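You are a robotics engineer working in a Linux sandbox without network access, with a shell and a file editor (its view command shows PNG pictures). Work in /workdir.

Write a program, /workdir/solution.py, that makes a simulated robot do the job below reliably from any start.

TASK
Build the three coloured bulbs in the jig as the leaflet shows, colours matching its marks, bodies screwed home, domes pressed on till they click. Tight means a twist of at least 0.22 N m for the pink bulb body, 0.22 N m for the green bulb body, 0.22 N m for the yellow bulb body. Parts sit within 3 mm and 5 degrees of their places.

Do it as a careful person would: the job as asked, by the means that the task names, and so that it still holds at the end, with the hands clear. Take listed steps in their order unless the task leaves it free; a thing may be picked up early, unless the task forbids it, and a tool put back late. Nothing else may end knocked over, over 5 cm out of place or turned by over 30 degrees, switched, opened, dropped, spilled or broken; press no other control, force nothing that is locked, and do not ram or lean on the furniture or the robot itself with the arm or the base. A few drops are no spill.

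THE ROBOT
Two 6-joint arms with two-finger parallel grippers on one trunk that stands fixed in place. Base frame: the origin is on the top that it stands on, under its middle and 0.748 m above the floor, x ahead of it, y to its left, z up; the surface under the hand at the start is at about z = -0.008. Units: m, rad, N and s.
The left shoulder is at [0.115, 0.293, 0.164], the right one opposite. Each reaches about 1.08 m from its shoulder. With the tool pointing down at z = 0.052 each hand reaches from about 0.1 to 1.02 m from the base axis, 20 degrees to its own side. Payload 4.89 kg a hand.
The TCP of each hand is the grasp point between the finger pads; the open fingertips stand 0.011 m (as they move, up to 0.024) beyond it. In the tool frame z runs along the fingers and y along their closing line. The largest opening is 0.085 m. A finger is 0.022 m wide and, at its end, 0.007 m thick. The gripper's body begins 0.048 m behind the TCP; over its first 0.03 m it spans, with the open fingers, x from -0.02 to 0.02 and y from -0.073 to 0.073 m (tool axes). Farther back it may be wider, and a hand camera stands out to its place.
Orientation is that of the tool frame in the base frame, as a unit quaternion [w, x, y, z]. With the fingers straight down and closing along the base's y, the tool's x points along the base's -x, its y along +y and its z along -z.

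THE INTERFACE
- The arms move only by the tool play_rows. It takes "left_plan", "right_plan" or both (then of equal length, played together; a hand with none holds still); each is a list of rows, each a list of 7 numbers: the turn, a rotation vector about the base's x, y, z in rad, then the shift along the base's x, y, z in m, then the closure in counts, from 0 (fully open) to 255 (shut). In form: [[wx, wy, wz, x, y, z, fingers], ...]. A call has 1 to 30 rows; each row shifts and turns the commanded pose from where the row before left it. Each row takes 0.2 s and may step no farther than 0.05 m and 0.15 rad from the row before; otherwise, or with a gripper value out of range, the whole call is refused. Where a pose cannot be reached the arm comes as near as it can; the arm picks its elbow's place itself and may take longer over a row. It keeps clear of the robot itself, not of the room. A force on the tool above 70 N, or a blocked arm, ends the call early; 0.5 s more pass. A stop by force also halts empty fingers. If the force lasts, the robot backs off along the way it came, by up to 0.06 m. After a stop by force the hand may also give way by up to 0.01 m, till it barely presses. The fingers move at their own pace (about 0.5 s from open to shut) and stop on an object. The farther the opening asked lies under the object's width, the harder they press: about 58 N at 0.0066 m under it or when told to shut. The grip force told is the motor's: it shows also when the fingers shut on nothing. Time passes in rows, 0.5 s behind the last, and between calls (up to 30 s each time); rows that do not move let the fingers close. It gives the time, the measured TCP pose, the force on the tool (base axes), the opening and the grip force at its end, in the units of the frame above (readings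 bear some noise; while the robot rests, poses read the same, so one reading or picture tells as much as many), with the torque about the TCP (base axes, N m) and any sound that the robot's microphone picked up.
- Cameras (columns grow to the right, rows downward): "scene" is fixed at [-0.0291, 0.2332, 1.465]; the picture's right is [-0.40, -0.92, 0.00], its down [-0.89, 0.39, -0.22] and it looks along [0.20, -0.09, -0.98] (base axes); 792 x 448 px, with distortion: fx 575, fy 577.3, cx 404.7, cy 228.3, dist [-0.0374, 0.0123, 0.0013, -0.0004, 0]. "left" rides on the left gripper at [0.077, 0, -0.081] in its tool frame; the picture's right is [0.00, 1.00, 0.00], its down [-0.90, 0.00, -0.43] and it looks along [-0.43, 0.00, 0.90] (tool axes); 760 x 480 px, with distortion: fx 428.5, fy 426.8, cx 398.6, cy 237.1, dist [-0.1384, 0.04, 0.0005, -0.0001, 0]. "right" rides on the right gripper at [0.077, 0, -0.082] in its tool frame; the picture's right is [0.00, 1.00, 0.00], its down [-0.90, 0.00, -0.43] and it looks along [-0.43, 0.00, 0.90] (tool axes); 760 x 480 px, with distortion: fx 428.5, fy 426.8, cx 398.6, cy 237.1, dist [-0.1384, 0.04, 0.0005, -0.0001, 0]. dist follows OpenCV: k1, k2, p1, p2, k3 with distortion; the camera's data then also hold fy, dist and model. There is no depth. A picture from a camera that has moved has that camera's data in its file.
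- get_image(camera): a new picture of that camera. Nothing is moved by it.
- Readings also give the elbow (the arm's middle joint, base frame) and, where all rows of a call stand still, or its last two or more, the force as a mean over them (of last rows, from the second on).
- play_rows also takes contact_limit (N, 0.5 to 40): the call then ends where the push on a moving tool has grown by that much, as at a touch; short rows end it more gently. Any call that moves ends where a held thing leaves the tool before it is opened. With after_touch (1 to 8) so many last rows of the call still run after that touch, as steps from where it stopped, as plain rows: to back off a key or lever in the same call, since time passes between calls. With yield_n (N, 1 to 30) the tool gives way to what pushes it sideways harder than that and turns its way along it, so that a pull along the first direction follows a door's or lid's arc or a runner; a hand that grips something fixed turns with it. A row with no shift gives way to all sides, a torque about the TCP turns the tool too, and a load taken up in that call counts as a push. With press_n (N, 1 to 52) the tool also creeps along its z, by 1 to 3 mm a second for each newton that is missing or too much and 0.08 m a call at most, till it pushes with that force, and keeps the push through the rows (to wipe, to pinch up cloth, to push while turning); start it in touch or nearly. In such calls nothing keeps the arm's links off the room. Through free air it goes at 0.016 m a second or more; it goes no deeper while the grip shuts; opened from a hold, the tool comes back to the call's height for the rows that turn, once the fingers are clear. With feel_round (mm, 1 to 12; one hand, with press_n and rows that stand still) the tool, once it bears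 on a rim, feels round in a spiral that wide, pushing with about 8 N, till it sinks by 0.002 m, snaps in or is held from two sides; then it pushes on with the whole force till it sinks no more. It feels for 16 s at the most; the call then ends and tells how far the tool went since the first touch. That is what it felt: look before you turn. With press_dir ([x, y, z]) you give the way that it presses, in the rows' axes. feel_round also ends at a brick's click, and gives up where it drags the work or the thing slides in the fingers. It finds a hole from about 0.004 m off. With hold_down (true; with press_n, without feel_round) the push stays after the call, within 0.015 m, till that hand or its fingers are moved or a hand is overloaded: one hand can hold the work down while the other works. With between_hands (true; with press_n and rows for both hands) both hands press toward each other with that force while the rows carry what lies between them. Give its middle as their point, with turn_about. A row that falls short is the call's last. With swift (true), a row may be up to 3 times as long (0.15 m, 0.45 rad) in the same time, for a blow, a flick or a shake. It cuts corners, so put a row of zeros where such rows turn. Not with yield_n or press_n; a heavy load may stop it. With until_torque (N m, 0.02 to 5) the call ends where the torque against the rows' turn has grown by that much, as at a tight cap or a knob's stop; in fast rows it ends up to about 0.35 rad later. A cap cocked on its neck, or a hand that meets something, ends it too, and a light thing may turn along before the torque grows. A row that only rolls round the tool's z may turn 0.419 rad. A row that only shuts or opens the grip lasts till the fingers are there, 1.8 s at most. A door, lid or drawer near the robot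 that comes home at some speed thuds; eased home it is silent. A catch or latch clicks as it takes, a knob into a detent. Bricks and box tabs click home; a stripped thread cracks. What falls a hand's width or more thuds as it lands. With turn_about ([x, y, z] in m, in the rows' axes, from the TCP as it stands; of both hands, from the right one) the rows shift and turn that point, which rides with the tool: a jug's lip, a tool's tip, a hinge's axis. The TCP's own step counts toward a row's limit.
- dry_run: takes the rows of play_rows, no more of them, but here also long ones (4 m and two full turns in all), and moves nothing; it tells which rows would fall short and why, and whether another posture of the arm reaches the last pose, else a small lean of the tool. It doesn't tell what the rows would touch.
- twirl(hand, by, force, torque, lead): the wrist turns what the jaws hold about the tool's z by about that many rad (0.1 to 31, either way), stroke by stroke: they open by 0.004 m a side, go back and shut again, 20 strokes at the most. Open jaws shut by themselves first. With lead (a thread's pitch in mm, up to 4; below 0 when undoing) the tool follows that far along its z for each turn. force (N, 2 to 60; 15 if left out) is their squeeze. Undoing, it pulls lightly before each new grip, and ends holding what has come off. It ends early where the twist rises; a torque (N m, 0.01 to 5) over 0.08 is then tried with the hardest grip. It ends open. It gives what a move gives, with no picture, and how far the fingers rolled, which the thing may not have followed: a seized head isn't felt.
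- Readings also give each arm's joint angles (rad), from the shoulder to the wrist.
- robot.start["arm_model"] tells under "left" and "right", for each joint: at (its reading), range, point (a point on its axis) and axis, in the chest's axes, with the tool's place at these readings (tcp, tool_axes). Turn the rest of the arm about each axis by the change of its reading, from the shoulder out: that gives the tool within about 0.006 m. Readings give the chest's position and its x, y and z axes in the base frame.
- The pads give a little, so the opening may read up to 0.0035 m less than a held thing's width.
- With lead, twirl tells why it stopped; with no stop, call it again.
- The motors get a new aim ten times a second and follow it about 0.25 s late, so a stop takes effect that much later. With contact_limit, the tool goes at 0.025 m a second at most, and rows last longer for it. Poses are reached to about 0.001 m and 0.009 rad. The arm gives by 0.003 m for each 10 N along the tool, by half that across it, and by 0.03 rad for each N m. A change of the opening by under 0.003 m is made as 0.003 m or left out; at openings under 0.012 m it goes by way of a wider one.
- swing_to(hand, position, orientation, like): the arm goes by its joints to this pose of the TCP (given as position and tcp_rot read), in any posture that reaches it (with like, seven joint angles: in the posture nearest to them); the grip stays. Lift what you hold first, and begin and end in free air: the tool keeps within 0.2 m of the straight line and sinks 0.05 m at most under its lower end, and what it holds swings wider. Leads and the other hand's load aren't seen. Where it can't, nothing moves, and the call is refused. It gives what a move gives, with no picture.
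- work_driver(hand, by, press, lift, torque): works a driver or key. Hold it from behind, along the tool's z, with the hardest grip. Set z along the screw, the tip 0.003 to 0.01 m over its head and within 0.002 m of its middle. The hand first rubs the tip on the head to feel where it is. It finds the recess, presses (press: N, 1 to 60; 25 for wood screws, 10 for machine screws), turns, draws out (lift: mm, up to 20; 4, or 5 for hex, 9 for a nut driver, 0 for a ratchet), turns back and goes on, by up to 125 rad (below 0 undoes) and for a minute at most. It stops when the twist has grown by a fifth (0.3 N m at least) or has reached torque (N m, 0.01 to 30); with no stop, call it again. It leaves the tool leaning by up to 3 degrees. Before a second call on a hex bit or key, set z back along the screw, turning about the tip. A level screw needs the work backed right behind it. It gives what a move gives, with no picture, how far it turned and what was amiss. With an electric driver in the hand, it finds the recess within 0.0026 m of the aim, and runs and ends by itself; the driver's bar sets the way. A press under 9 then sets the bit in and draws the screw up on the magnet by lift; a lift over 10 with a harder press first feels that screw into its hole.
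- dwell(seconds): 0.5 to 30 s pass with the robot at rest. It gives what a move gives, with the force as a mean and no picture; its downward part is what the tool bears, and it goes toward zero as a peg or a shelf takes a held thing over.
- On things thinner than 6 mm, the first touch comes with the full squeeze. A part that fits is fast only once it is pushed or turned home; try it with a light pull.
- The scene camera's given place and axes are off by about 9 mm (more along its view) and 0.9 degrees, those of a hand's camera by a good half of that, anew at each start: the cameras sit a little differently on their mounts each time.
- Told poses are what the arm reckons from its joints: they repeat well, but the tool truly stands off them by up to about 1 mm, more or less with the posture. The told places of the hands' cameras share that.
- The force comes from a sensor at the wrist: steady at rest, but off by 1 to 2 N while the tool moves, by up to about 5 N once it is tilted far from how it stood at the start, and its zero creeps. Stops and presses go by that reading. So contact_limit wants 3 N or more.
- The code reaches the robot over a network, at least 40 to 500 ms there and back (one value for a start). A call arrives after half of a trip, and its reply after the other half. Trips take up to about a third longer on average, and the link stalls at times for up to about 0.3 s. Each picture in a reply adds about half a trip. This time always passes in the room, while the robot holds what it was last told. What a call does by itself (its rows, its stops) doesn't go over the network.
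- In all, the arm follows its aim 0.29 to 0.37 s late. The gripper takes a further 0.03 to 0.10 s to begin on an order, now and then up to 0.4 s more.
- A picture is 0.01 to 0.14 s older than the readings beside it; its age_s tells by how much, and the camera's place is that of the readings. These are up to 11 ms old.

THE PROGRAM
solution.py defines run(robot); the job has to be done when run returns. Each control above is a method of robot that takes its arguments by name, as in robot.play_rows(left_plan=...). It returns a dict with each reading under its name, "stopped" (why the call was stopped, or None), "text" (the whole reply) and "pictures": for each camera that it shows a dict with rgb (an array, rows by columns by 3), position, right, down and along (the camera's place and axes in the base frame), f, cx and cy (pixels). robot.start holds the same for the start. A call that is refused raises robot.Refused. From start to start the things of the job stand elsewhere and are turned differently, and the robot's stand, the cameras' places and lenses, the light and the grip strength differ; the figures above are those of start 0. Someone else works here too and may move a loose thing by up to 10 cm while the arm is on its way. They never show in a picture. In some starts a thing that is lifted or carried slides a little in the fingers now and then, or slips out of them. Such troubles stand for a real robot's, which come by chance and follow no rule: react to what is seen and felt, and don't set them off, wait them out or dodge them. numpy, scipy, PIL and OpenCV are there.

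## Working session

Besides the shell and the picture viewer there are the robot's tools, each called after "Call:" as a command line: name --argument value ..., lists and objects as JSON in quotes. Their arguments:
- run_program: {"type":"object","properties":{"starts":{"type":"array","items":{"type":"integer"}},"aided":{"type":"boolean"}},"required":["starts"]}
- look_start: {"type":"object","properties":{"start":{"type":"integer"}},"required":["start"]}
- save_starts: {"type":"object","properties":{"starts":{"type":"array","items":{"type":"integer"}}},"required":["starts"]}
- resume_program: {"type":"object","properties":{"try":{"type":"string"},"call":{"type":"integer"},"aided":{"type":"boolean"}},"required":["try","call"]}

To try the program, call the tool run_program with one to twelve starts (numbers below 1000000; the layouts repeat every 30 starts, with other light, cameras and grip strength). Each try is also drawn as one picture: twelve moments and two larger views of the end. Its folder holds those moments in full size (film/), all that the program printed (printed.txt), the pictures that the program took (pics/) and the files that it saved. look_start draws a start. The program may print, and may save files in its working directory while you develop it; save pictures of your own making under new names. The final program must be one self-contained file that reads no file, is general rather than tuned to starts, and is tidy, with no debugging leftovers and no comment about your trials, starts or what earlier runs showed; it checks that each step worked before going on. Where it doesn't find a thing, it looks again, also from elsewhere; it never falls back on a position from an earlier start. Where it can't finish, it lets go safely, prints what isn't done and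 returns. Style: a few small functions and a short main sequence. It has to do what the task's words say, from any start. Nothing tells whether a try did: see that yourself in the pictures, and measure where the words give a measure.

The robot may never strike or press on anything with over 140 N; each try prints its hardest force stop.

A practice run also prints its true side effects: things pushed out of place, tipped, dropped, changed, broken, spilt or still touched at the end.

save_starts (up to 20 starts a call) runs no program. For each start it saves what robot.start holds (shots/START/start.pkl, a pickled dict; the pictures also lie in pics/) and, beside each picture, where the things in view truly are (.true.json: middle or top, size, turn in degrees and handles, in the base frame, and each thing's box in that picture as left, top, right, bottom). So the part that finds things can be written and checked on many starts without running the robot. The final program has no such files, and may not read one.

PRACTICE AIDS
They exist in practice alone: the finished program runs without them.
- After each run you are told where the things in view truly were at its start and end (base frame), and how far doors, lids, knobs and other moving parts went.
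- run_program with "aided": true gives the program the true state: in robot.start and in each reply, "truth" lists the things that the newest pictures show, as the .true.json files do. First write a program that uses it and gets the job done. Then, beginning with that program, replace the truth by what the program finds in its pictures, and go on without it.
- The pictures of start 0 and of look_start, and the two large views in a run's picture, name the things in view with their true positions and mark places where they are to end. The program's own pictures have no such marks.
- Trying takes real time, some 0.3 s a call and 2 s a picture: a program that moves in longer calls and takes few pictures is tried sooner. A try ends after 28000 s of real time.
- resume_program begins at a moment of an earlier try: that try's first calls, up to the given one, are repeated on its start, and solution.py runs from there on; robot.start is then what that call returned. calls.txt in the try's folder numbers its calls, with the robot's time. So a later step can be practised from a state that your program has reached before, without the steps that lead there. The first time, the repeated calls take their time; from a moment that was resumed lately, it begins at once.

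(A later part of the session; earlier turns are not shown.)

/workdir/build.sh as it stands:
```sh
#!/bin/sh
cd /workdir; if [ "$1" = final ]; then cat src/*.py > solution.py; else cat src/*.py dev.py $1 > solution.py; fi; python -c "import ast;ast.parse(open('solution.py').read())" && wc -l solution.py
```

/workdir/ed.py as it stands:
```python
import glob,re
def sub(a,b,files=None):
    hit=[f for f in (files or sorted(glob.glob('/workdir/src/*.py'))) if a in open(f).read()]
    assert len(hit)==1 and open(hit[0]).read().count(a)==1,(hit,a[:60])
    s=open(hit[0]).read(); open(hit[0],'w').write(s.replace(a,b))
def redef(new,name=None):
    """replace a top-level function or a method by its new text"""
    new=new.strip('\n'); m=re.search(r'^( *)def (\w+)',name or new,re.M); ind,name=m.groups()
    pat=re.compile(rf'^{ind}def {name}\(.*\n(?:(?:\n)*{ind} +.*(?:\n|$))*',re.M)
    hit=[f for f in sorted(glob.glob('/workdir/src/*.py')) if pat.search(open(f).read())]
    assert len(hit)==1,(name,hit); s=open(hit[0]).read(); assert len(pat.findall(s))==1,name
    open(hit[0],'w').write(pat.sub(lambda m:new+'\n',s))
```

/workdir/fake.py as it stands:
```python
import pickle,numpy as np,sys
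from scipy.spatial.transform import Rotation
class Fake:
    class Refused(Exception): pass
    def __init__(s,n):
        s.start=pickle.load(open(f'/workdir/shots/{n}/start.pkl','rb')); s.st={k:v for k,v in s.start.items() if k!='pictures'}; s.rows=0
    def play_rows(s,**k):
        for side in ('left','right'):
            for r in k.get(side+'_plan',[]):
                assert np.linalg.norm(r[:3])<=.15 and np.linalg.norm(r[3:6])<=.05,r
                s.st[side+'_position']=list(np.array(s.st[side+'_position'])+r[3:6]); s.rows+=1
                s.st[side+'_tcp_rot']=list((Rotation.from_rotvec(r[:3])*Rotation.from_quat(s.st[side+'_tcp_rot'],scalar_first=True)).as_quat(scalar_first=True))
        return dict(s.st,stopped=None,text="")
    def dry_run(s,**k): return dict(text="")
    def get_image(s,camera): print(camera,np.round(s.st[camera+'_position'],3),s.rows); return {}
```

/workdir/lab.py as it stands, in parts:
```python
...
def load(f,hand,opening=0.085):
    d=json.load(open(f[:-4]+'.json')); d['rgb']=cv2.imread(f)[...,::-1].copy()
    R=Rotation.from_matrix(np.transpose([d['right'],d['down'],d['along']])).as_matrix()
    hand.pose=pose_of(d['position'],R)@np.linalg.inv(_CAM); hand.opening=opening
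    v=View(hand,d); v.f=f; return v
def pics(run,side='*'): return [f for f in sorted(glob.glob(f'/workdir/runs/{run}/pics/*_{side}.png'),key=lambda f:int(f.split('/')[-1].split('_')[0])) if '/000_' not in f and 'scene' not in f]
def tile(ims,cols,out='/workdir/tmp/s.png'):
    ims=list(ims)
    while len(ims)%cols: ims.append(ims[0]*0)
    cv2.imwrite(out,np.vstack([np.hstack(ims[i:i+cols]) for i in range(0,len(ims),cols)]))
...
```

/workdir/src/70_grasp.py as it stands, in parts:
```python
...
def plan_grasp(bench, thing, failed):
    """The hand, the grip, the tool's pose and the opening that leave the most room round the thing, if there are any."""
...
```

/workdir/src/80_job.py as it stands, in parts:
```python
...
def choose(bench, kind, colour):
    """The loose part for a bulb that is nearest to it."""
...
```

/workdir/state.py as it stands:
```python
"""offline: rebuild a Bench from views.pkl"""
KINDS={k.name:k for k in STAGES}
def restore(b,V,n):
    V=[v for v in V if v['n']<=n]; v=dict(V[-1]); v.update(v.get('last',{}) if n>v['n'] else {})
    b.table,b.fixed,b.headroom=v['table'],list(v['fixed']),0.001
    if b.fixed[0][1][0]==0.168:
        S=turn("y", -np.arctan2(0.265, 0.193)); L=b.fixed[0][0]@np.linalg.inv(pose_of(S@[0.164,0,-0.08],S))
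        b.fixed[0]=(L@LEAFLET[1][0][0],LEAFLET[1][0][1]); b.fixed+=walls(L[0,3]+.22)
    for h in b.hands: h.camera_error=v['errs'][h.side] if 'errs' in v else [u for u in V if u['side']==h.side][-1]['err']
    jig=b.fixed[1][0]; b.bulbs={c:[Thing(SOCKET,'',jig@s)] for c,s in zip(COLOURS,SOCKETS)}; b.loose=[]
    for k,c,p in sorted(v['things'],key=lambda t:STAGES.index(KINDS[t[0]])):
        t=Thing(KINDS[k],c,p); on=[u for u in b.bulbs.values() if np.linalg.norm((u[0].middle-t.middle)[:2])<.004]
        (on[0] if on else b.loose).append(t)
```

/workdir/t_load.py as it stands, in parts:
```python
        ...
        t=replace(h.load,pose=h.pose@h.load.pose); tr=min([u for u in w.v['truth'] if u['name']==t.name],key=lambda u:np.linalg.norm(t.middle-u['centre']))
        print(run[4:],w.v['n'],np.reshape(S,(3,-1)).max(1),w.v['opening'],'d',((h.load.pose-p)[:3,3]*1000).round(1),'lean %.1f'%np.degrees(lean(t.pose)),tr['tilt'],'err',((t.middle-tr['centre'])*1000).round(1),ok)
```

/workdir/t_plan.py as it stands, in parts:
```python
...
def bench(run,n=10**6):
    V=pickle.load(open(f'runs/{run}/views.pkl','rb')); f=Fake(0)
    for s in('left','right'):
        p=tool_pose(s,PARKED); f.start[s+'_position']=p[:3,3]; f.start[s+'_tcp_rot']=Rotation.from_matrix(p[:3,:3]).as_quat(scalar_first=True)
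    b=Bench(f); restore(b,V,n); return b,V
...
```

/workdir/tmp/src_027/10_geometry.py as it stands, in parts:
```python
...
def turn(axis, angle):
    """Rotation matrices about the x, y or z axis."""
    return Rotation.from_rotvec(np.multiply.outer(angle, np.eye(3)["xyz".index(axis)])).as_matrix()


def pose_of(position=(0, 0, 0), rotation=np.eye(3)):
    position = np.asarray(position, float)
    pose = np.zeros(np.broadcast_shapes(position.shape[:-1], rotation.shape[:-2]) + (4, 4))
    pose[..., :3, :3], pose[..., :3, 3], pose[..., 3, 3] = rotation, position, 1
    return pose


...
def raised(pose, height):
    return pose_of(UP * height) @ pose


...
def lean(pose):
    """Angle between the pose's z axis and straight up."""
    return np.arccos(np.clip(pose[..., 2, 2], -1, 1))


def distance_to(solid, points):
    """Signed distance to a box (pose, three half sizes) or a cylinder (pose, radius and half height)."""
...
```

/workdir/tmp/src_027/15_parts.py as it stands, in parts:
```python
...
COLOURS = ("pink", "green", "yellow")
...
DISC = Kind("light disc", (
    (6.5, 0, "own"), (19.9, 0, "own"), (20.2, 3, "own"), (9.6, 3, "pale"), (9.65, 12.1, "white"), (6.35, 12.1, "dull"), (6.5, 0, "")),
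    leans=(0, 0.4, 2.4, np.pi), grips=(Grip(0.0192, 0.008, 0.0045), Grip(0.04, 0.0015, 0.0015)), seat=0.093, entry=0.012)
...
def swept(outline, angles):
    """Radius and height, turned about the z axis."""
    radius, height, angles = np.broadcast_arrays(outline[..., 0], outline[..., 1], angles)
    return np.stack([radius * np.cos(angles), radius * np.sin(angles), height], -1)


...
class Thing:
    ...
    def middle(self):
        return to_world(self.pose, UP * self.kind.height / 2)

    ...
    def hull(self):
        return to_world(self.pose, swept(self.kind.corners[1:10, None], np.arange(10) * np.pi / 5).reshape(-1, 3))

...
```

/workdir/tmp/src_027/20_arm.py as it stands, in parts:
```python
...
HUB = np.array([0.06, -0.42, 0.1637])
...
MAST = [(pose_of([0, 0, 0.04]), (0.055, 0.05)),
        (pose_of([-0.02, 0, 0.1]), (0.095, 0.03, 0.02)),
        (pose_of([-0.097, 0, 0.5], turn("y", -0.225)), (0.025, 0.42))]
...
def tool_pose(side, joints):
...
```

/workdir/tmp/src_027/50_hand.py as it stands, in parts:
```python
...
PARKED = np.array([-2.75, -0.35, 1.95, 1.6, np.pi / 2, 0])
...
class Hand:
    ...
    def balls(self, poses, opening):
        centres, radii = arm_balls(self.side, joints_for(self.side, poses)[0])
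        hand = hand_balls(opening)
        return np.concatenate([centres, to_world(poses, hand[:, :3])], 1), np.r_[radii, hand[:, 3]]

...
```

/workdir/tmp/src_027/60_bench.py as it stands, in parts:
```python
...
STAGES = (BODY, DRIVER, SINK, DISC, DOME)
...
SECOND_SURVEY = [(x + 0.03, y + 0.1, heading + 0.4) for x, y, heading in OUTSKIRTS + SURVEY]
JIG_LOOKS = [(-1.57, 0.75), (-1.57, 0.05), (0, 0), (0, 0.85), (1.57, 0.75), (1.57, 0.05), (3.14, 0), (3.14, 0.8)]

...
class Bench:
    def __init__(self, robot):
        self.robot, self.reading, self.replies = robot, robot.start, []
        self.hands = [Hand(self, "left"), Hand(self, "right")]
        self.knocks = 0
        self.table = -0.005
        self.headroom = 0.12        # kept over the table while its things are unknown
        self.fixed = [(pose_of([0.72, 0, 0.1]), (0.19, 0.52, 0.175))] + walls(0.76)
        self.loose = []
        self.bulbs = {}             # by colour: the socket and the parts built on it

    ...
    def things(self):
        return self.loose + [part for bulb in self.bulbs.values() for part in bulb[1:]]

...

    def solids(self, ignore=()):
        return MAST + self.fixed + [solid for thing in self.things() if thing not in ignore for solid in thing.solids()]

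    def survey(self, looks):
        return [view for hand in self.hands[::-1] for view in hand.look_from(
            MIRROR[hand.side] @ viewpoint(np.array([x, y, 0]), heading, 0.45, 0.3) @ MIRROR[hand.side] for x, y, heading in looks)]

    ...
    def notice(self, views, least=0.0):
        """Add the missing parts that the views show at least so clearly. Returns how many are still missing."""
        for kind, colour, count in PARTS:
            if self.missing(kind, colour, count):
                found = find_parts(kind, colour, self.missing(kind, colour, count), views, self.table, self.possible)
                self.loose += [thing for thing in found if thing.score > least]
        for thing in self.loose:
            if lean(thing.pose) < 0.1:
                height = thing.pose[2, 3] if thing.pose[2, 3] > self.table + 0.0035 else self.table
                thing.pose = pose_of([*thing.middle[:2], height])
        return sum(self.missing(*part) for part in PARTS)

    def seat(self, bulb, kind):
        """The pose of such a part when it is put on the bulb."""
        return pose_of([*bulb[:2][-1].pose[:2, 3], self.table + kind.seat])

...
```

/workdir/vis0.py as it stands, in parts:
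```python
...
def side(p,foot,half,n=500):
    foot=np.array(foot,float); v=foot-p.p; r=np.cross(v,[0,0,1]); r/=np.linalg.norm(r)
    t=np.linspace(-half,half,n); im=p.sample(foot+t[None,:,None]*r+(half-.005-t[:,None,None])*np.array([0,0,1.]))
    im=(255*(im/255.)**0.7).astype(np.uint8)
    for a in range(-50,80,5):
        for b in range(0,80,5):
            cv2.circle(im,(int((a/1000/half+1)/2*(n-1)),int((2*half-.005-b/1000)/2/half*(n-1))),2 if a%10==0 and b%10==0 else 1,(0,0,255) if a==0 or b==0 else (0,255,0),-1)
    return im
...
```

View /workdir/runs/028_start45/film.png

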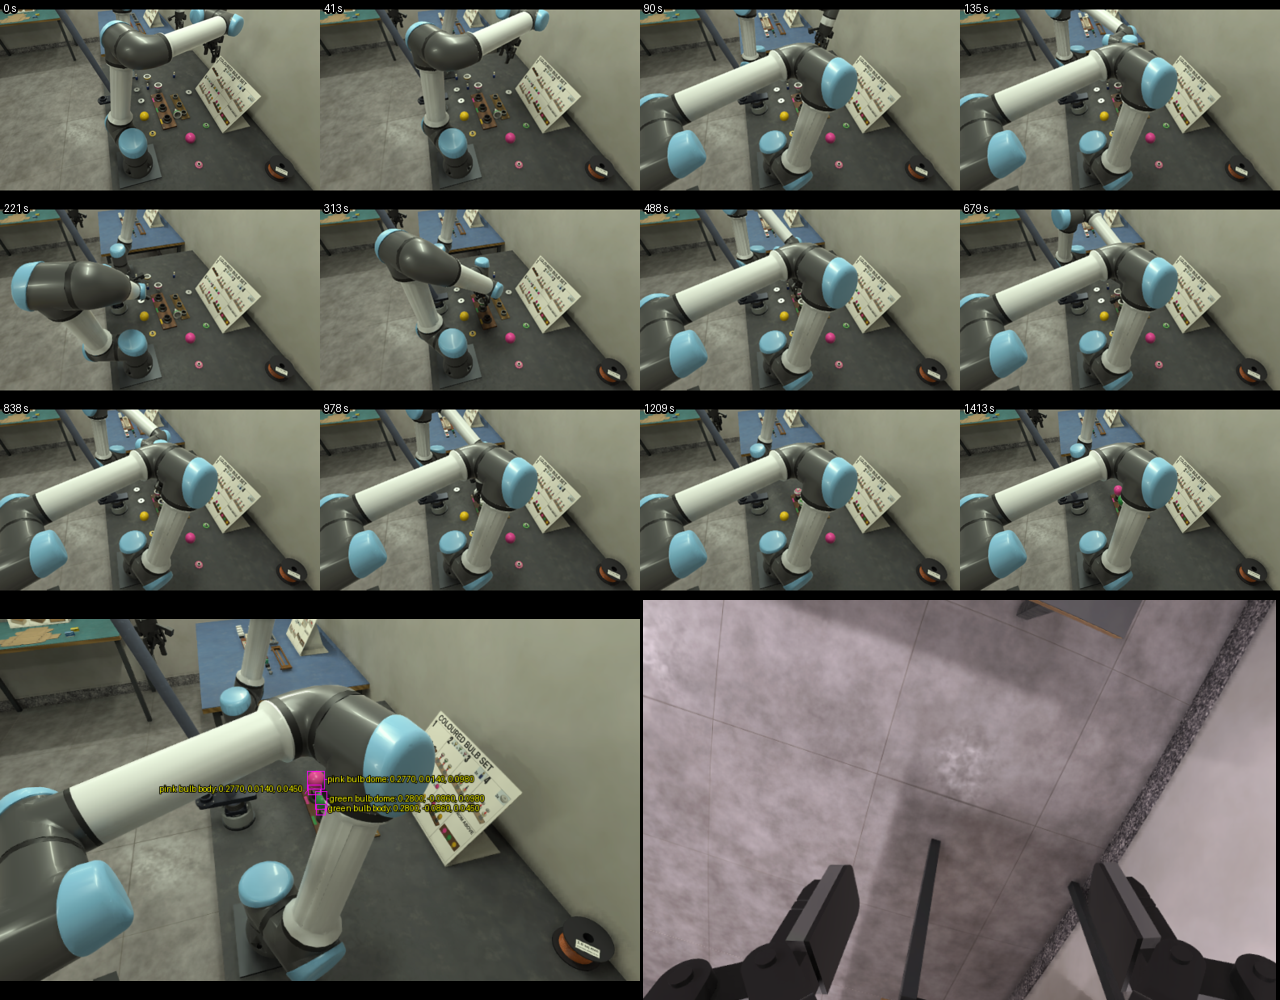

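```bash
cd /workdir && awk '$1>=300 && $1<=700' runs/028_start45/log.txt | sed -e 's/| true \[[^]]*\]//; s/fitted //' | grep -v "feel False" | cut -c1-150; ls runs/028_start45/film; grep -E "find_|calib" runs/028_start45/log.txt | cut -c1-120 | head -20
```

```text
  316.5 c214 close_on 0.0528 47.2
  316.5 c216 turn 30  [-0.13, 0.34, 0.04] [-6.5, -1.8, 0.6]
  327.2 c218 turn 17  [-0.07, 0.0, 0.06] [-2.1, -1.1, 5.5]
  349.0 c228 close_on 0.0528 47.2
  349.0 c230 turn 30 stopped in row 6 ( [0.06, -0.09, -0.09] [-0.7, -0.6, -0.3] 0.13 0.14 0.15 0.16 0.16 0.17 0.18 0.18 0.18 0.19 0.19 0.2 0.2 0.21 0.
  434.1 c328 screw_home T [-0.01 -0.01  0.5 ] F [ 0.2 -0.5  0.1]
  438.4 c333 check_built green bulb body sc 0.85 d [-0.2, 0.2, 0.0] lean 0.1  tilt 0 err [-0.5, 0.5, 0.0]
  438.4 c333 plan_grasp ==== pink bulb body [0.298 0.107 0.023] left tilt 0 open 0.077
  465.4 c349 confirm pink bulb body sc 0.86 d [-0.3, -0.8, 0.0] lean 0.0  tilt 0 err [-0.8, -0.3, 0.2]
  470.5 c354 confirm pink bulb body sc 0.81 d [0.1, 0.4, -0.0] lean 0.0  tilt 0 err [-0.7, 0.0, 0.2]
  473.9 c358 close_on 0.0554 47.9
  479.5 c365 check_load pink bulb body sc 0.62 0.62 0.63 lean 0.2 0.0554 48.2  tilt 0 err [-0.1, -0.4, 0.0]
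  479.5 c365 seat_of socket sc 0.73 d [-0.8, 0.2, 0.0] lean 0.0 
  487.6 c371 feel True off [0.2, 0.3, 6.1] F [ 1.1 -1.  -0.9]
  487.6 c373 turn 24  [0.05, 0.19, 0.01] [3.8, -0.4, 1.6]
  509.6 c383 close_on 0.0554 47.5
  509.6 c385 turn 30  [0.12, 0.08, 0.0] [0.3, -2.9, 1.6]
  516.6 c387 turn 17  [0.07, 0.12, 0.02] [0.2, 0.8, 4.9]
  537.6 c397 close_on 0.0554 47.7
  537.6 c399 turn 30 stopped in row 7 ( [0.08, 0.03, -0.15] [0.2, -0.5, -0.5] 0.12 0.12 0.14 0.13 0.14 0.14 0.15 0.16 0.17 0.17 0.18 0.17 0.18 0.18 0.
  598.6 c469 screw_home T [0.04 0.05 0.51] F [ 0.  -0.8 -0.5]
  602.9 c474 check_built pink bulb body sc 0.83 d [-0.3, 0.4, 0.1] lean 0.3  tilt 0 err [-0.5, 0.7, 0.1]
  602.9 c474 plan_grasp ==== yellow bulb body [0.242 0.232 0.023] left tilt 0 open 0.077
  608.8 c480 confirm yellow bulb body sc 0.85 d [-0.2, 0.4, -0.0] lean 0.0  tilt 0 err [-1.0, -0.3, 0.2]
  614.1 c485 confirm yellow bulb body sc 0.78 d [0.3, -0.2, -0.0] lean 0.0  tilt 0 err [-0.7, -0.4, 0.2]
  617.5 c489 close_on 0.0554 47.1
  626.8 c496 check_load yellow bulb body sc 0.62 0.63 0.63 lean 0.6 0.0554 47.5  tilt 1 err [-0.5, 0.2, 0.0]
  626.8 c496 seat_of socket sc 0.70 d [-0.5, 0.2, 0.0] lean 0.0 
  634.7 c502 feel True off [-0.1, -0.4, 6.0] F [ 0.5 -0.8 -0.2]
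  634.7 c504 turn 24  [0.09, -0.01, 0.02] [-0.4, -0.1, 2.2]
  657.9 c514 close_on 0.0554 48.0
  657.9 c516 turn 30  [0.06, -0.07, 0.03] [-0.8, 0.1, 2.4]
  665.4 c518 turn 17  [0.12, -0.11, 0.04] [-1.5, 0.4, 4.9]
  686.4 c528 close_on 0.0554 48.1
  686.4 c530 turn 30 stopped in row 7 ( [0.04, -0.09, -0.13] [-0.8, -0.1, -1.5] 0.12 0.13 0.12 0.14 0.14 0.15 0.17 0.17 0.17 0.18 0.18 0.19 0.19 0.2 0
00_0s.png
01_41s.png
02_90s.png
03_135s.png
04_221s.png
05_313s.png
06_488s.png
07_679s.png
08_838s.png
09_978s.png
10_1209s.png
11_1413s.png
   96.7 c70 find_fixture [ 0.278 -0.089] 0.74
   96.7 c70 find_fixture [ 0.571 -0.151] 0.82
  137.5 c100 calibrate left 11 [-0.0091  0.005   0.0098  0.0046 -0.0038 -0.0028] [ 0.2787 -0.0855 -0.0075]
  190.9 c139 calibrate right 12 [ 0.0067  0.0025  0.0075  0.0002 -0.0016 -0.0103] [ 0.2797 -0.0857 -0.0077]
  190.9 c139 find_fixture [ 0.402 -0.083] 0.90
  190.9 c139 fitted find_rack ring sc 0.80 d [-1.1, 0.5, 0.0] lean 0.0 
  190.9 c139 fitted find_rack ring sc 0.80 d [-2.9, 0.4, 0.0] lean 0.0 
  190.9 c139 fitted find_rack ring sc 0.75 d [-4.6, 0.4, 0.0] lean 0.0 
  190.9 c139 find_parts pink bulb dome [ 0.374 -0.349  0.014] 0 sc 0.96
  190.9 c139 find_parts green bulb dome [ 0.059 -0.247  0.014] 0 sc 0.80
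  190.9 c139 find_parts yellow bulb dome [ 0.149 -0.117  0.014] 0 sc 0.86
  190.9 c139 find_parts pink light disc [ 0.36  -0.505 -0.002] 0 sc 0.90
  190.9 c139 find_parts green light disc [ 0.505 -0.285 -0.002] 0 sc 0.82
  190.9 c139 find_parts yellow light disc [ 0.173 -0.253 -0.001] 0 sc 0.76
  190.9 c139 find_parts pink bulb body [0.298 0.107 0.023] 0 sc 0.73
  190.9 c139 find_parts green bulb body [ 0.357 -0.145  0.01 ] 73 sc 0.73
  190.9 c139 find_parts yellow bulb body [0.242 0.232 0.025] 0 sc 0.64
  190.9 c139 find_parts  bulb driver [0.164 0.296 0.021] 0 sc 0.85 [0.465 0.239 0.019] 0 sc 0.78 [0.229 0.152 0.02 ] 0 s
  190.9 c139 find_parts  heat sink [0.509 0.024 0.   ] 0 sc 0.73 [0.144 0.156 0.001] 0 sc 0.69 [0.155 0.029 0.   ] 0 sc 
 1070.5 c888 find_parts pink light disc [ 0.36  -0.505 -0.002] 0 sc 0.91
```

```bash
cd /workdir && python - <<'EOF'
import cv2,glob,numpy as np
F=sorted(glob.glob('runs/028_start45/film/*.png')); ims=[]
for f in F:
    im=cv2.imread(f); h,w=im.shape[:2]; c=cv2.resize(im[int(h*.65):,int(w*.72):],(300,230)); cv2.putText(c,f.split('_')[-1],(5,20),0,.6,(0,255,255),2); ims.append(c)
print(h,w)
cv2.imwrite('tmp/s.png',np.vstack([np.hstack(ims[i:i+4]) for i in (0,4,8)]))
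EOF
```

```text
400 640
```

View /workdir/tmp/s.png

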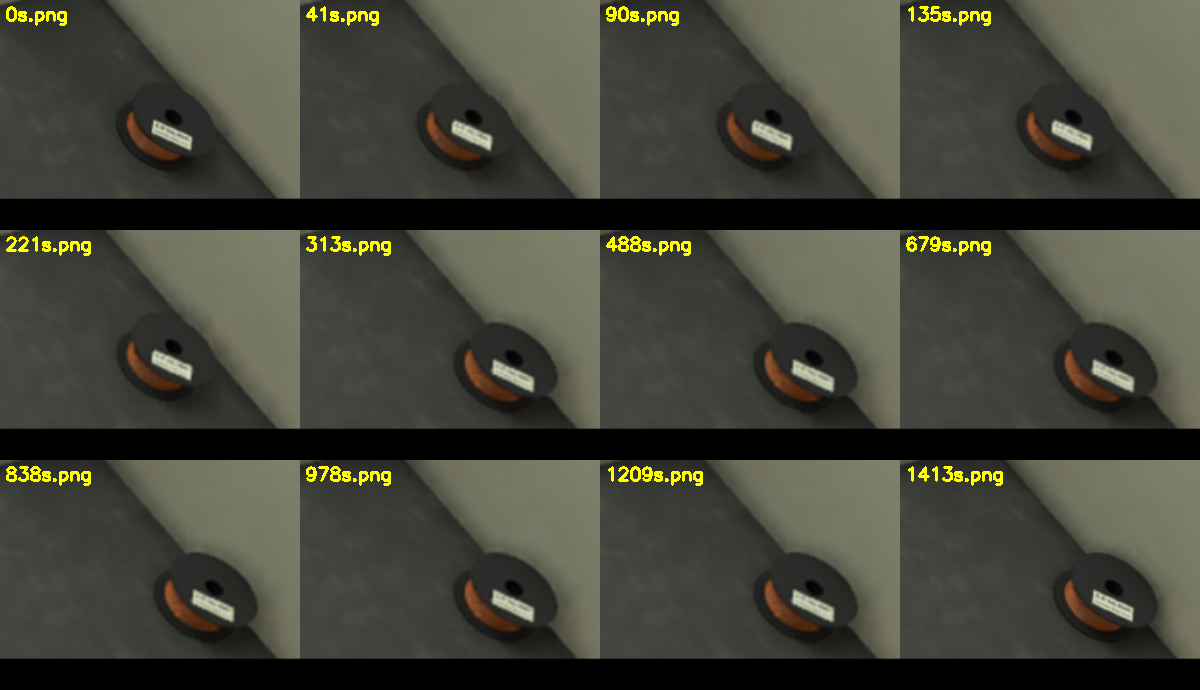

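```bash
cd /workdir && awk '$1>=190 && $1<=313' runs/028_start45/log.txt | sed -e 's/fitted //' | grep -v -E "feel False|find_" | cut -c1-150; cat > tmp/x.py <<'EOF'
from t_plan import *
b,V=bench('028_start45',139)
for v in V:
    if 139<v['n']<214:
        h=b.hands[v['side']=='right']; C,R=h.balls(v['pose'][None],.06); C=C[0]; low=C[:,2]-R<0.07
        d=np.linalg.norm(C[:,:2]-[.72,-.62],axis=1)-R
        print(v['n'],v['side'],v['pose'][:3,3],v['pose'][:3,2],d[low].min().round(3),C[low][d[low].argmin()])
import collections
S=collections.defaultdict(dict)
for f in glob.glob('runs/*/views.pkl'):
    s=int(f.split('start')[1].split('/')[0])
    for v in pickle.load(open(f,'rb')):
        for t in v['truth']:
            if not any(k in t['name'] for k in ('bulb','heat sink','disc','leaflet')): S[t['name']].setdefault(s%30,(t['centre'],t['size']))
for f in glob.glob('shots/*/pics/*.true.json'):
    s=int(f.split('/')[1]); D=json.load(open(f)); D=D['things'] if isinstance(D,dict) else D
    for t in D:
        if not any(k in t['name'] for k in ('bulb','heat sink','disc','leaflet')): S[t['name']].setdefault(s%30,(t.get('centre'),t['size']))
for k,v in S.items():
    print(k)
    for s in sorted(v): print('  ',s,*v[s])
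EOF
python - < tmp/x.py
```

```text
  190.9 c139 calibrate right 12 [ 0.0067  0.0025  0.0075  0.0002 -0.0016 -0.0103] [ 0.2797 -0.0857 -0.0077]
  190.9 c139 plan_grasp ==== green bulb body [ 0.357 -0.145  0.01 ] right tilt 22 open 0.062
  228.8 c145 confirm green bulb body sc 0.81 d [0.6, 0.2, -0.2] lean 73.0 | true [0.357, -0.145, 0.012] tilt 74 err [0.4, -0.2, -1.7]
  234.1 c150 confirm green bulb body sc 0.74 d [-0.1, -0.1, 0.2] lean 73.3 | true [0.357, -0.145, 0.012] tilt 74 err [0.3, -0.3, -1.5]
  237.3 c154 close_on 0.0535 40.0
  239.8 c158 check_load green bulb body sc 0.62 0.68 0.69 lean 73.3 0.0535 39.6 | true [0.357, -0.145, 0.036] tilt 74 err [0.2, 0.0, -1.1]
  251.1 c164 check_load green bulb body sc 0.68 0.71 0.72 lean 0.7 0.0535 39.4 | true [0.47, -0.391, 0.054] tilt 1 err [-0.1, 0.8, 0.0]
  259.4 c170 feel True off [0.0, -0.1, 2.0] F [ 0.5 -0.4 -2.5]
  263.7 c174 plan_grasp ==== green bulb body [ 0.47  -0.39   0.023] right tilt 0 open 0.077
  270.2 c180 confirm green bulb body sc 0.91 d [0.9, -1.3, -0.0] lean 0.0 | true [0.471, -0.391, 0.023] tilt 0 err [-0.1, -0.3, 0.2]
  275.2 c185 confirm green bulb body sc 0.83 d [0.3, 0.0, -0.0] lean 0.0 | true [0.471, -0.391, 0.023] tilt 0 err [0.2, -0.2, 0.2]
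  279.2 c189 close_on 0.0535 46.9
  285.8 c196 check_load green bulb body sc 0.61 0.69 0.70 lean 0.3 0.0531 45.3 | true [0.29, -0.08, 0.09] tilt 0 err [0.0, -0.2, 0.1]
  285.8 c196 seat_of socket sc 0.82 d [0.2, 0.1, 0.0] lean 0.0 
  293.7 c202 feel True off [0.2, 0.2, 5.7] F [-0.1  0.   0.6]
  293.7 c204 turn 23  [0.02, -0.01, 0.05] [-0.6, -0.7, 3.0]
145 right [ 0.3416 -0.1542  0.07  ] [ 0.2262 -0.3021 -0.926 ] 0.564 [ 0.3768 -0.1663  0.0672]
150 right [ 0.3511 -0.1663  0.0335] [ 0.225  -0.3005 -0.9269] 0.549 [ 0.3863 -0.1783  0.0306]
158 right [ 0.3509 -0.1661  0.0586] [ 0.225  -0.3005 -0.9269] 0.549 [ 0.3861 -0.1781  0.0557]
164 right [ 0.4811 -0.403   0.081 ] [-0.6304  0.7763  0.0037] 0.035 [ 0.645  -0.6048  0.08  ]
180 right [ 0.4698 -0.3896  0.0957] [-0.0012  0.0062 -1.    ] 0.612 [ 0.06   -0.42    0.0137]
185 right [ 0.4704 -0.3914  0.0551] [-0.0012  0.0062 -1.    ] 0.299 [ 0.4645 -0.4366  0.0844]
196 right [ 0.2898 -0.0805  0.1201] [-0.0063  0.0004 -1.    ] 0.612 [ 0.06   -0.42    0.0137]
flex spool
   0 [0.595, -0.6, 0.022] [0.11, 0.11, 0.06]
   1 [0.731, -0.58, 0.027] [0.11, 0.11, 0.06]
   2 [0.709, -0.385, 0.026] [0.11, 0.11, 0.06]
   3 [0.825, -0.425, 0.027] [0.11, 0.11, 0.06]
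   4 [0.574, -0.589, 0.021] [0.11, 0.11, 0.06]
   6 [0.67, -0.462, 0.024] [0.11, 0.11, 0.06]
   7 [0.707, -0.479, 0.022] [0.11, 0.11, 0.06]
   8 [0.73, -0.711, 0.024] [0.11, 0.11, 0.06]
   9 [0.847, -0.563, 0.022] [0.11, 0.11, 0.06]
   10 [0.594, -0.528, 0.03] [0.11, 0.11, 0.06]
   11 [0.593, -0.542, 0.029] [0.11, 0.11, 0.06]
   12 [0.593, -0.588, 0.024] [0.11, 0.11, 0.06]
   13 [0.794, -0.443, 0.024] [0.11, 0.11, 0.06]
   14 [0.738, -0.608, 0.029] [0.11, 0.11, 0.06]
   15 [0.771, -0.672, 0.022] [0.11, 0.11, 0.06]
   16 [0.668, -0.687, 0.024] [0.11, 0.11, 0.06]
   17 [0.665, -0.616, 0.024] [0.11, 0.11, 0.06]
   18 [0.655, -0.546, 0.026] [0.11, 0.11, 0.06]
   19 [0.708, -0.537, 0.023] [0.11, 0.11, 0.06]
   20 [0.572, -0.723, 0.023] [0.11, 0.11, 0.06]
   22 [0.818, -0.681, 0.028] [0.11, 0.11, 0.06]
   23 [0.635, -0.638, 0.022] [0.11, 0.11, 0.06]
   24 [0.618, -0.758, 0.023] [0.11, 0.11, 0.06]
   25 [0.684, -0.586, 0.025] [0.11, 0.11, 0.06]
   26 [0.671, -0.578, 0.025] [0.11, 0.11, 0.06]
   27 [0.712, -0.59, 0.028] [0.11, 0.11, 0.06]
   28 [0.832, -0.636, 0.024] [0.11, 0.11, 0.06]
   29 [0.634, -0.644, 0.023] [0.11, 0.11, 0.06]
```

```bash
cd /workdir && cat > tmp/x.py <<'EOF'
from t_plan import *
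S={};P={}
for f in sorted(glob.glob('runs/*/views.pkl')):
    s=int(f.split('start')[1].split('/')[0])%30
    V=pickle.load(open(f,'rb'))
    for v in V:
        for t in v['truth']:
            if 'spool' in t['name'] and s!=15: S.setdefault(s,t['centre'])
    v=next((v for v in V if len(v.get('things',[]))==15),None)
    if v: P[s]=np.array([p[:2,3] for _,_,p in v['things']])
for f in glob.glob('shots/*/pics/*.true.json'):
    s=int(f.split('/')[1]); D=json.load(open(f)); D=D['things'] if isinstance(D,dict) else D
    for t in D:
        if 'spool' in t['name']: S.setdefault(s%30,t['centre'])
S.setdefault(15,[.72,-.63,0])
U=swept(np.array([1,0]),np.radians([-90,-60,-45,-30,0]))[:,:2]
for s in sorted(P):
    if s in S: print(s,((np.array(S[s][:2])@U.T-.055-(P[s]@U.T).max(0))*1000).round(),'nearest part',np.linalg.norm(P[s]-S[s][:2],axis=1).min().round(3))
EOF
python - < tmp/x.py
```

```text
0 [220. 341. 300. 234.  30.] nearest part 0.41
1 [ 83. 269. 252. 214.  87.] nearest part 0.325
2 [ 27. 298. 330. 337. 117.] nearest part 0.393
3 [-16. 221. 240. 239. 178.] nearest part 0.297
4 [246. 287. 235. 164. -18.] nearest part 0.375
6 [ 63. 288. 368. 335. 127.] nearest part 0.447
7 [  5. 211. 290. 287. 199.] nearest part 0.35
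8 [ 98. 250. 291. 308. 159.] nearest part 0.364
9 [ 30. 189. 225. 242. 215.] nearest part 0.298
10 [ 78. 230. 278. 293.  -6.] nearest part 0.364
11 [139. 241. 232. 200.   5.] nearest part 0.299
12 [157. 324. 371. 314. -89.] nearest part 0.444
13 [-31. 203. 245. 267. 244.] nearest part 0.324
14 [145. 315. 353. 362.  85.] nearest part 0.417
15 [ 70. 233. 288. 304. 156.] nearest part 0.381
16 [139. 283. 323. 337.  65.] nearest part 0.392
17 [146. 256. 281. 283.  50.] nearest part 0.34
18 [142. 246. 269. 232.  54.] nearest part 0.327
19 [104. 257. 304. 324. 195.] nearest part 0.384
20 [226. 303. 305. 283.  44.] nearest part 0.362
22 [-24. 195. 270. 275. 163.] nearest part 0.356
23 [143. 336. 383. 378. 141.] nearest part 0.445
24 [145. 275. 287. 276.  61.] nearest part 0.342
25 [165. 230. 234. 219.  80.] nearest part 0.29
26 [ 74. 221. 268. 293. 126.] nearest part 0.352
27 [197. 281. 268. 233. 107.] nearest part 0.336
28 [-23. 249. 359. 354. 233.] nearest part 0.43
29 [231. 326. 323. 278.  72.] nearest part 0.391
```

```bash
cd /workdir && cat > tmp/e.py <<'EOF'
from ed import *
sub('''JIG_LOOKS = [''','''FAR_CORNERS = pose_of(rotation=turn("z", np.radians([-45, 45])))
JIG_LOOKS = [''')
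sub('''        self.loose = []
''','''        self.extent = np.full(len(FAR_CORNERS), 0.45)   # how far towards the table's corners parts were seen
        self.loose = []
''')
redef('''
    def solids(self, ignore=()):
        """All that is to be kept clear of, with the table's far corners, where other things may stand."""
        corners = [(corner @ pose_of([extent + 1.13, 0, self.table]), (1, 2, 0.08)) for corner, extent in zip(FAR_CORNERS, self.extent)]
        return MAST + self.fixed + corners + [solid for thing in self.things() if thing not in ignore for solid in thing.solids()]
''')
sub('''        for thing in self.loose:
            if lean(thing.pose) < 0.1:
''','''        for thing in self.loose:
            self.extent = np.maximum(self.extent, FAR_CORNERS[:, :3, 0] @ thing.middle)
            if lean(thing.pose) < 0.1:
''')
EOF
python - < tmp/e.py; cat state.py; cat >> state.py <<'EOF'
_restore=restore
def restore(b,V,n):
    _restore(b,V,n)
    for v in V:
        if v['n']<=n:
            for _,_,p in v['things']: b.extent=np.maximum(b.extent,FAR_CORNERS[:,:3,0]@p[:3,3])
EOF
cat > t_map.py <<'EOF'
from t_plan import *
b,V=bench('028_start53'); b.loose=[]; kind=globals()[sys.argv[1]]
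print(kind.name,'gap to column (mm) by bearing')
A=np.arange(-150,151,30); print('    ',' '.join(f'{a:4d}' for a in A))
for g in (.003,.012,.025,.045,.08):
    row=[]
    for a in A:
        t=Thing(kind,'pink',pose_of([*(HUB[:2]+swept(np.array([.075+kind.radius+g,0]),np.radians(a))[:2]),b.table])); b.loose=[t]
        p=plan_grasp(b,t,[]); row.append('  --' if not p else f" {p[0].side[0]}{np.degrees(np.arccos(np.clip(-p[2][2,2],-1,1))):2.0f}")
    print(f'{g*1000:4.0f}',' '.join(row),flush=True)
EOF
(timeout 560 python - DISC < t_map.py > tmp/a.txt 2>&1 & timeout 560 python - DOME < t_map.py > tmp/b.txt 2>&1; wait); cat tmp/a.txt tmp/b.txt
```

```text
"""offline: rebuild a Bench from views.pkl"""
KINDS={k.name:k for k in STAGES}
def restore(b,V,n):
    V=[v for v in V if v['n']<=n]; v=dict(V[-1]); v.update(v.get('last',{}) if n>v['n'] else {})
    b.table,b.fixed,b.headroom=v['table'],list(v['fixed']),0.001
    if b.fixed[0][1][0]==0.168:
        S=turn("y", -np.arctan2(0.265, 0.193)); L=b.fixed[0][0]@np.linalg.inv(pose_of(S@[0.164,0,-0.08],S))
        b.fixed[0]=(L@LEAFLET[1][0][0],LEAFLET[1][0][1]); b.fixed+=walls(L[0,3]+.22)
    for h in b.hands: h.camera_error=v['errs'][h.side] if 'errs' in v else [u for u in V if u['side']==h.side][-1]['err']
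    jig=b.fixed[1][0]; b.bulbs={c:[Thing(SOCKET,'',jig@s)] for c,s in zip(COLOURS,SOCKETS)}; b.loose=[]
    for k,c,p in sorted(v['things'],key=lambda t:STAGES.index(KINDS[t[0]])):
        t=Thing(KINDS[k],c,p); on=[u for u in b.bulbs.values() if np.linalg.norm((u[0].middle-t.middle)[:2])<.004]
        (on[0] if on else b.loose).append(t)
light disc gap to column (mm) by bearing
     -150 -120  -90  -60  -30    0   30   60   90  120  150
   3   --   --   --   --   --   --   --   --   --   --   --
  12   --   --   --   --   --  l18  l18  l18  l18  l18  l18
  25  r45  r36  r36  r36  r36  l18  l18  l18  l18  l18  l18
  45  r27  r27  r27  r27  r27  r27  l 0  l 0  l 0  l 0  l18
  80  r27  r18  r18  r18  r18  l 0  l 0  l 0  l 0  l 0  l 0
bulb dome gap to column (mm) by bearing
     -150 -120  -90  -60  -30    0   30   60   90  120  150
   3   --  r36  r36  r36  r36  l27  l27  l27  l27  l27  l18
  12   --  r36  r36  r36  r36  l18  l18  l18  l18  l18  l18
  25  r27  r27  r27  r27  r27  l18  l18  l18  l18  l18  l18
  45  r36  r27  r27  r27  r27  l 9  l 0  l 0  l 0  l 0  l 9
  80  r27  r18  r18  r18  r18  l 0  l 0  l 0  l 0  l 0  l 0Traceback (most recent call last):
  File "<stdin>", line 8, in <module>
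  File "/workdir/ed.py", line 11, in redef
    assert len(hit)==1,(name,hit); s=open(hit[0]).read(); assert len(pat.findall(s))==1,name
           ^^^^^^^^^^^
AssertionError: ('solids', ['/workdir/src/15_parts.py', '/workdir/src/60_bench.py'])
```

```bash
cd /workdir && cat > tmp/e.py <<'EOF'
from ed import *
sub('''    def solids(self, ignore=()):
        return MAST + self.fixed + [solid''','''    def solids(self, ignore=()):
        """All that is to be kept clear of, with the table's far corners, where other things may stand."""
        corners = [(corner @ pose_of([extent + 1.13, 0, self.table]), (1, 2, 0.08)) for corner, extent in zip(FAR_CORNERS, self.extent)]
        return MAST + self.fixed + corners + [solid''')
sub('''        for thing in self.loose:
            if lean(thing.pose) < 0.1:
''','''        for thing in self.loose:
            self.extent = np.maximum(self.extent, FAR_CORNERS[:, :3, 0] @ thing.middle)
            if lean(thing.pose) < 0.1:
''')
EOF
python - < tmp/e.py; cat > tmp/x.py <<'EOF'
from t_plan import *
import lab
b,V=bench('028_start53'); kind=DISC
A=np.arange(-120,1,15); print('    ',' '.join(f'{a:4d}' for a in A))
for park in ([-2.75, -0.35, 1.95, 1.6, np.pi / 2, 0],[-3.1, -0.35, 1.95, 1.6, np.pi / 2, 0],[0.9,-0.9,1.2,0.3,1.57,0],[1.57,-0.9,1.0,0.1,1.57,0]):
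  PARKED[:]=park; print(park,tool_pose('right',PARKED)[:3,3])
  for g in (.012,):
    row=[]
    for a in A:
        t=Thing(kind,'pink',pose_of([*(HUB[:2]+swept(np.array([.075+kind.radius+g,0]),np.radians(a))[:2]),b.table])); b.loose=[t]
        p=plan_grasp(b,t,[]); row.append('  --' if not p else f" {p[0].side[0]}{np.degrees(np.arccos(np.clip(-p[2][2,2],-1,1))):2.0f}")
    print(f'{g*1000:4.0f}',' '.join(row),flush=True)
EOF
python - < tmp/x.py; grep -n "green light" runs/028_start53/log.txt | cut -c1-170
```

```text
     -120 -105  -90  -75  -60  -45  -30  -15    0
[-2.75, -0.35, 1.95, 1.6, 1.5707963267948966, 0] [-0.2088 -0.6759  0.3095]
  12   --   --   --   --   --   --   --  l18  l18
[-3.1, -0.35, 1.95, 1.6, 1.5707963267948966, 0] [-0.2802 -0.5683  0.3095]
  12   --   --   --   --   --   --   --  l18  l18
[0.9, -0.9, 1.2, 0.3, 1.57, 0] [-0.1179 -0.4283  0.5604]
  12   --   --   --   --   --   --   --  l18  l18
[1.57, -0.9, 1.0, 0.1, 1.57, 0] [-0.0743 -0.6137  0.5759]
  12   --   --   --   --   --   --   --   --  l18
14:  163.2 c135 find_parts green light disc [ 0.196 -0.44  -0.003] 0 sc 0.86
183:  984.6 c971 plan_grasp ==== green light disc [ 0.196 -0.44  -0.002] right tilt 27 open 0.041
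184:  995.5 c979 fitted confirm green light disc sc 0.00 d [0.0, 0.0, 0.0] lean 0.0 | true [0.151, -0.477, -0.002] tilt 0 err [45.0, 36.6, -0.1]
185:  995.5 c979 TROUBLE in take_hold : the green light disc is not where it was [] [([0.21, -0.443, 0.051], 0.0408, 0.1)]
186: 1057.8 c1020 find_parts green light disc [ 0.151 -0.477 -0.003] 0 sc 0.92
```

```bash
cd /workdir && cat > t_mc.py <<'EOF'
from t_plan import *
rng=np.random.default_rng(int(sys.argv[1])); N=bad=0; t0=time.time()
runs=sorted(f.split('/')[1] for f in glob.glob('runs/02[1278]*/views.pkl'))
while time.time()-t0<500:
    run=rng.choice(runs); V=pickle.load(open(f'runs/{run}/views.pkl','rb')); n=next((v['n'] for v in V if len(v['things'])==15),None)
    if n is None: continue
    b,V=bench(run,n)
    for kind in STAGES:
        for c in COLOURS:
            t=choose(b,kind,c)
            for _ in range(30):
                u=replace(t,pose=pose_of(swept(np.array([rng.uniform(.04,.1),0]),rng.uniform(0,6.3)))@t.pose)
                if min(distance_to(s,u.hull()).min() for s in b.solids([t]))>.005 and np.hypot(u.middle[0]-.06,abs(u.middle[1])-.42)>.08+kind.radius: t.pose=u.pose; break
            b.extent=np.maximum(b.extent,FAR_CORNERS[:,:3,0]@t.middle); N+=1
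            if not plan_grasp(b,t,[]):
                keep=b.loose; b.loose=[t]; alone=plan_grasp(b,t,[]); b.loose=keep; bad+=not alone
                print(run,t.name,t.middle.round(3),'lean %.1f'%lean(t.pose),'alone ok' if alone else 'BAD','column gap %.3f'%(np.hypot(t.middle[0]-.06,abs(t.middle[1])-.42)-.075-kind.radius),'mast/leaflet/jig',[round(float(distance_to(s,t.hull()).min()),3) for s in (MAST[0],b.fixed[0],b.fixed[1])],flush=True)
            b.loose.remove(t); t.pose=raised(b.seat(b.bulbs[c],kind),-kind.travel); b.bulbs[c].append(t)
print(N,bad)
EOF
(timeout 570 python - 1 < t_mc.py > tmp/a.txt 2>&1 & timeout 570 python - 2 < t_mc.py > tmp/b.txt 2>&1; wait); cat tmp/a.txt tmp/b.txt
```

```text
Traceback (most recent call last):
  File "<stdin>", line 10, in <module>
  File "<string>", line 1431, in choose
  File "<string>", line 961, in survey
  File "<string>", line 822, in look_from
  File "<string>", line 815, in park
  File "<string>", line 804, in travel
  File "<string>", line 784, in arrive
lab.Trouble: the left hand did not arrive: it fell short
Traceback (most recent call last):
  File "<stdin>", line 10, in <module>
  File "<string>", line 1431, in choose
  File "<string>", line 961, in survey
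  File "<string>", line 822, in look_from
  File "<string>", line 815, in park
  File "<string>", line 804, in travel
  File "<string>", line 784, in arrive
lab.Trouble: the left hand did not arrive: it fell short
```

```bash
cd /workdir && cat > tmp/x.py <<'EOF'
from t_plan import *
for run in sorted(f.split('/')[1] for f in glob.glob('runs/02[1278]*/views.pkl')):
    V=pickle.load(open(f'runs/{run}/views.pkl','rb')); n=next((v['n'] for v in V if len(v['things'])==15),None)
    b,V=bench(run,n); print(run,n,len(b.loose),end='; ')
EOF
python - < tmp/x.py; sed -i 's/^            t=choose(b,kind,c)/            t=min((t for t in b.loose if t.kind is kind and t.colour in (c,"")),key=lambda t:np.linalg.norm(t.middle-b.bulbs[c][0].middle))/' t_mc.py;  timeout 20 python - 1 < t_mc.py
```

```text
021_start31 76 15; 021_start38 71 15; 021_start42 74 15; 021_start43 71 15; 021_start44 74 15; 021_start46 71 15; 021_start48 71 15; 021_start83 410 6; 022_start21 70 15; 022_start24 70 15; 022_start25 73 15; 022_start27 69 15; 022_start49 71 15; 022_start56 73 15; 022_start58 65 15; 022_start59 71 15; 027_start30 148 15; 027_start33 148 15; 027_start35 141 15; 027_start39 143 15; 027_start52 135 15; 027_start57 141 15; 028_start34 139 15; 028_start36 142 15; 028_start41 146 15; 028_start45 145 15; 028_start50 141 15; 028_start53 148 15; 028_start54 180 15; 028_start61 156 15; 
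```

```bash
cd /workdir && sed -i 's/if n is None: continue/if n is None or n>300: continue/' t_mc.py; (timeout 570 python - 1 < t_mc.py > tmp/a.txt 2>&1 & timeout 570 python - 2 < t_mc.py > tmp/b.txt 2>&1; wait); cat tmp/a.txt tmp/b.txt
```

```text
021_start44 heat sink [0.154 0.466 0.006] lean 0.0 BAD column gap 0.006 mast/leaflet/jig [0.412, 0.524, 0.335]
975 1
022_start56 bulb driver [0.158 0.405 0.022] lean 0.0 BAD column gap 0.015 mast/leaflet/jig [0.37, 0.478, 0.229]
915 1
```

```bash
cd /workdir; (timeout 550 python - 028_start45,028_start34,028_start41,028_start53 0.3 0 1 < t_sim.py > tmp/a.txt 2>&1 & timeout 550 python - 027_start39,017_start17,027_start52,028_start36 0.3 0 1 < t_sim.py > tmp/b.txt 2>&1; wait); cat tmp/a.txt tmp/b.txt | sed -e 's/\[down [^]]*lean0\]/./g' | cut -c1-300; ./build.sh
```

```text
<stdin>:18: RuntimeWarning: invalid value encountered in arccos
028_start45 0 [down green bulb body g0.0555 rel90 lean1.2].ok rows 1934 14s
028_start45 1 .[down bulb driver g0.0194 rel81 lean1.2][down heat sink g0.0455 rel72 lean0.6].[down green light disc g0.04 rel0 lean0.6][rrt 4s].ok rows 2818 43s
028_start34 0 ....ok rows 1997 14s
028_start34 1 ...ok rows 2407 19s
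028_start41 0 .ok rows 1554 13s
028_start41 1 ....ok rows 2153 19s
028_start53 0 ......ok rows 2306 26s
028_start53 1 [down bulb driver g0.0194 rel81 lean1.2][down bulb driver g0.0194 rel54 lean1.2].ok rows 2089 18s
<stdin>:18: RuntimeWarning: invalid value encountered in arccos
027_start39 0 ..ok rows 2038 14s
027_start39 1 .....ok rows 2411 20s
017_start17 0 .ok rows 1583 9s
017_start17 1 ......ok rows 2054 20s
027_start52 0 ..ok rows 1643 14s
027_start52 1 ..[down heat sink g0.0455 rel54 lean0.6]...ok rows 2651 25s
028_start36 0 ...ok rows 1939 13s
028_start36 1 .[down bulb driver g0.0194 rel81 lean1.2]....ok rows 2546 24s
1583 solution.py
```

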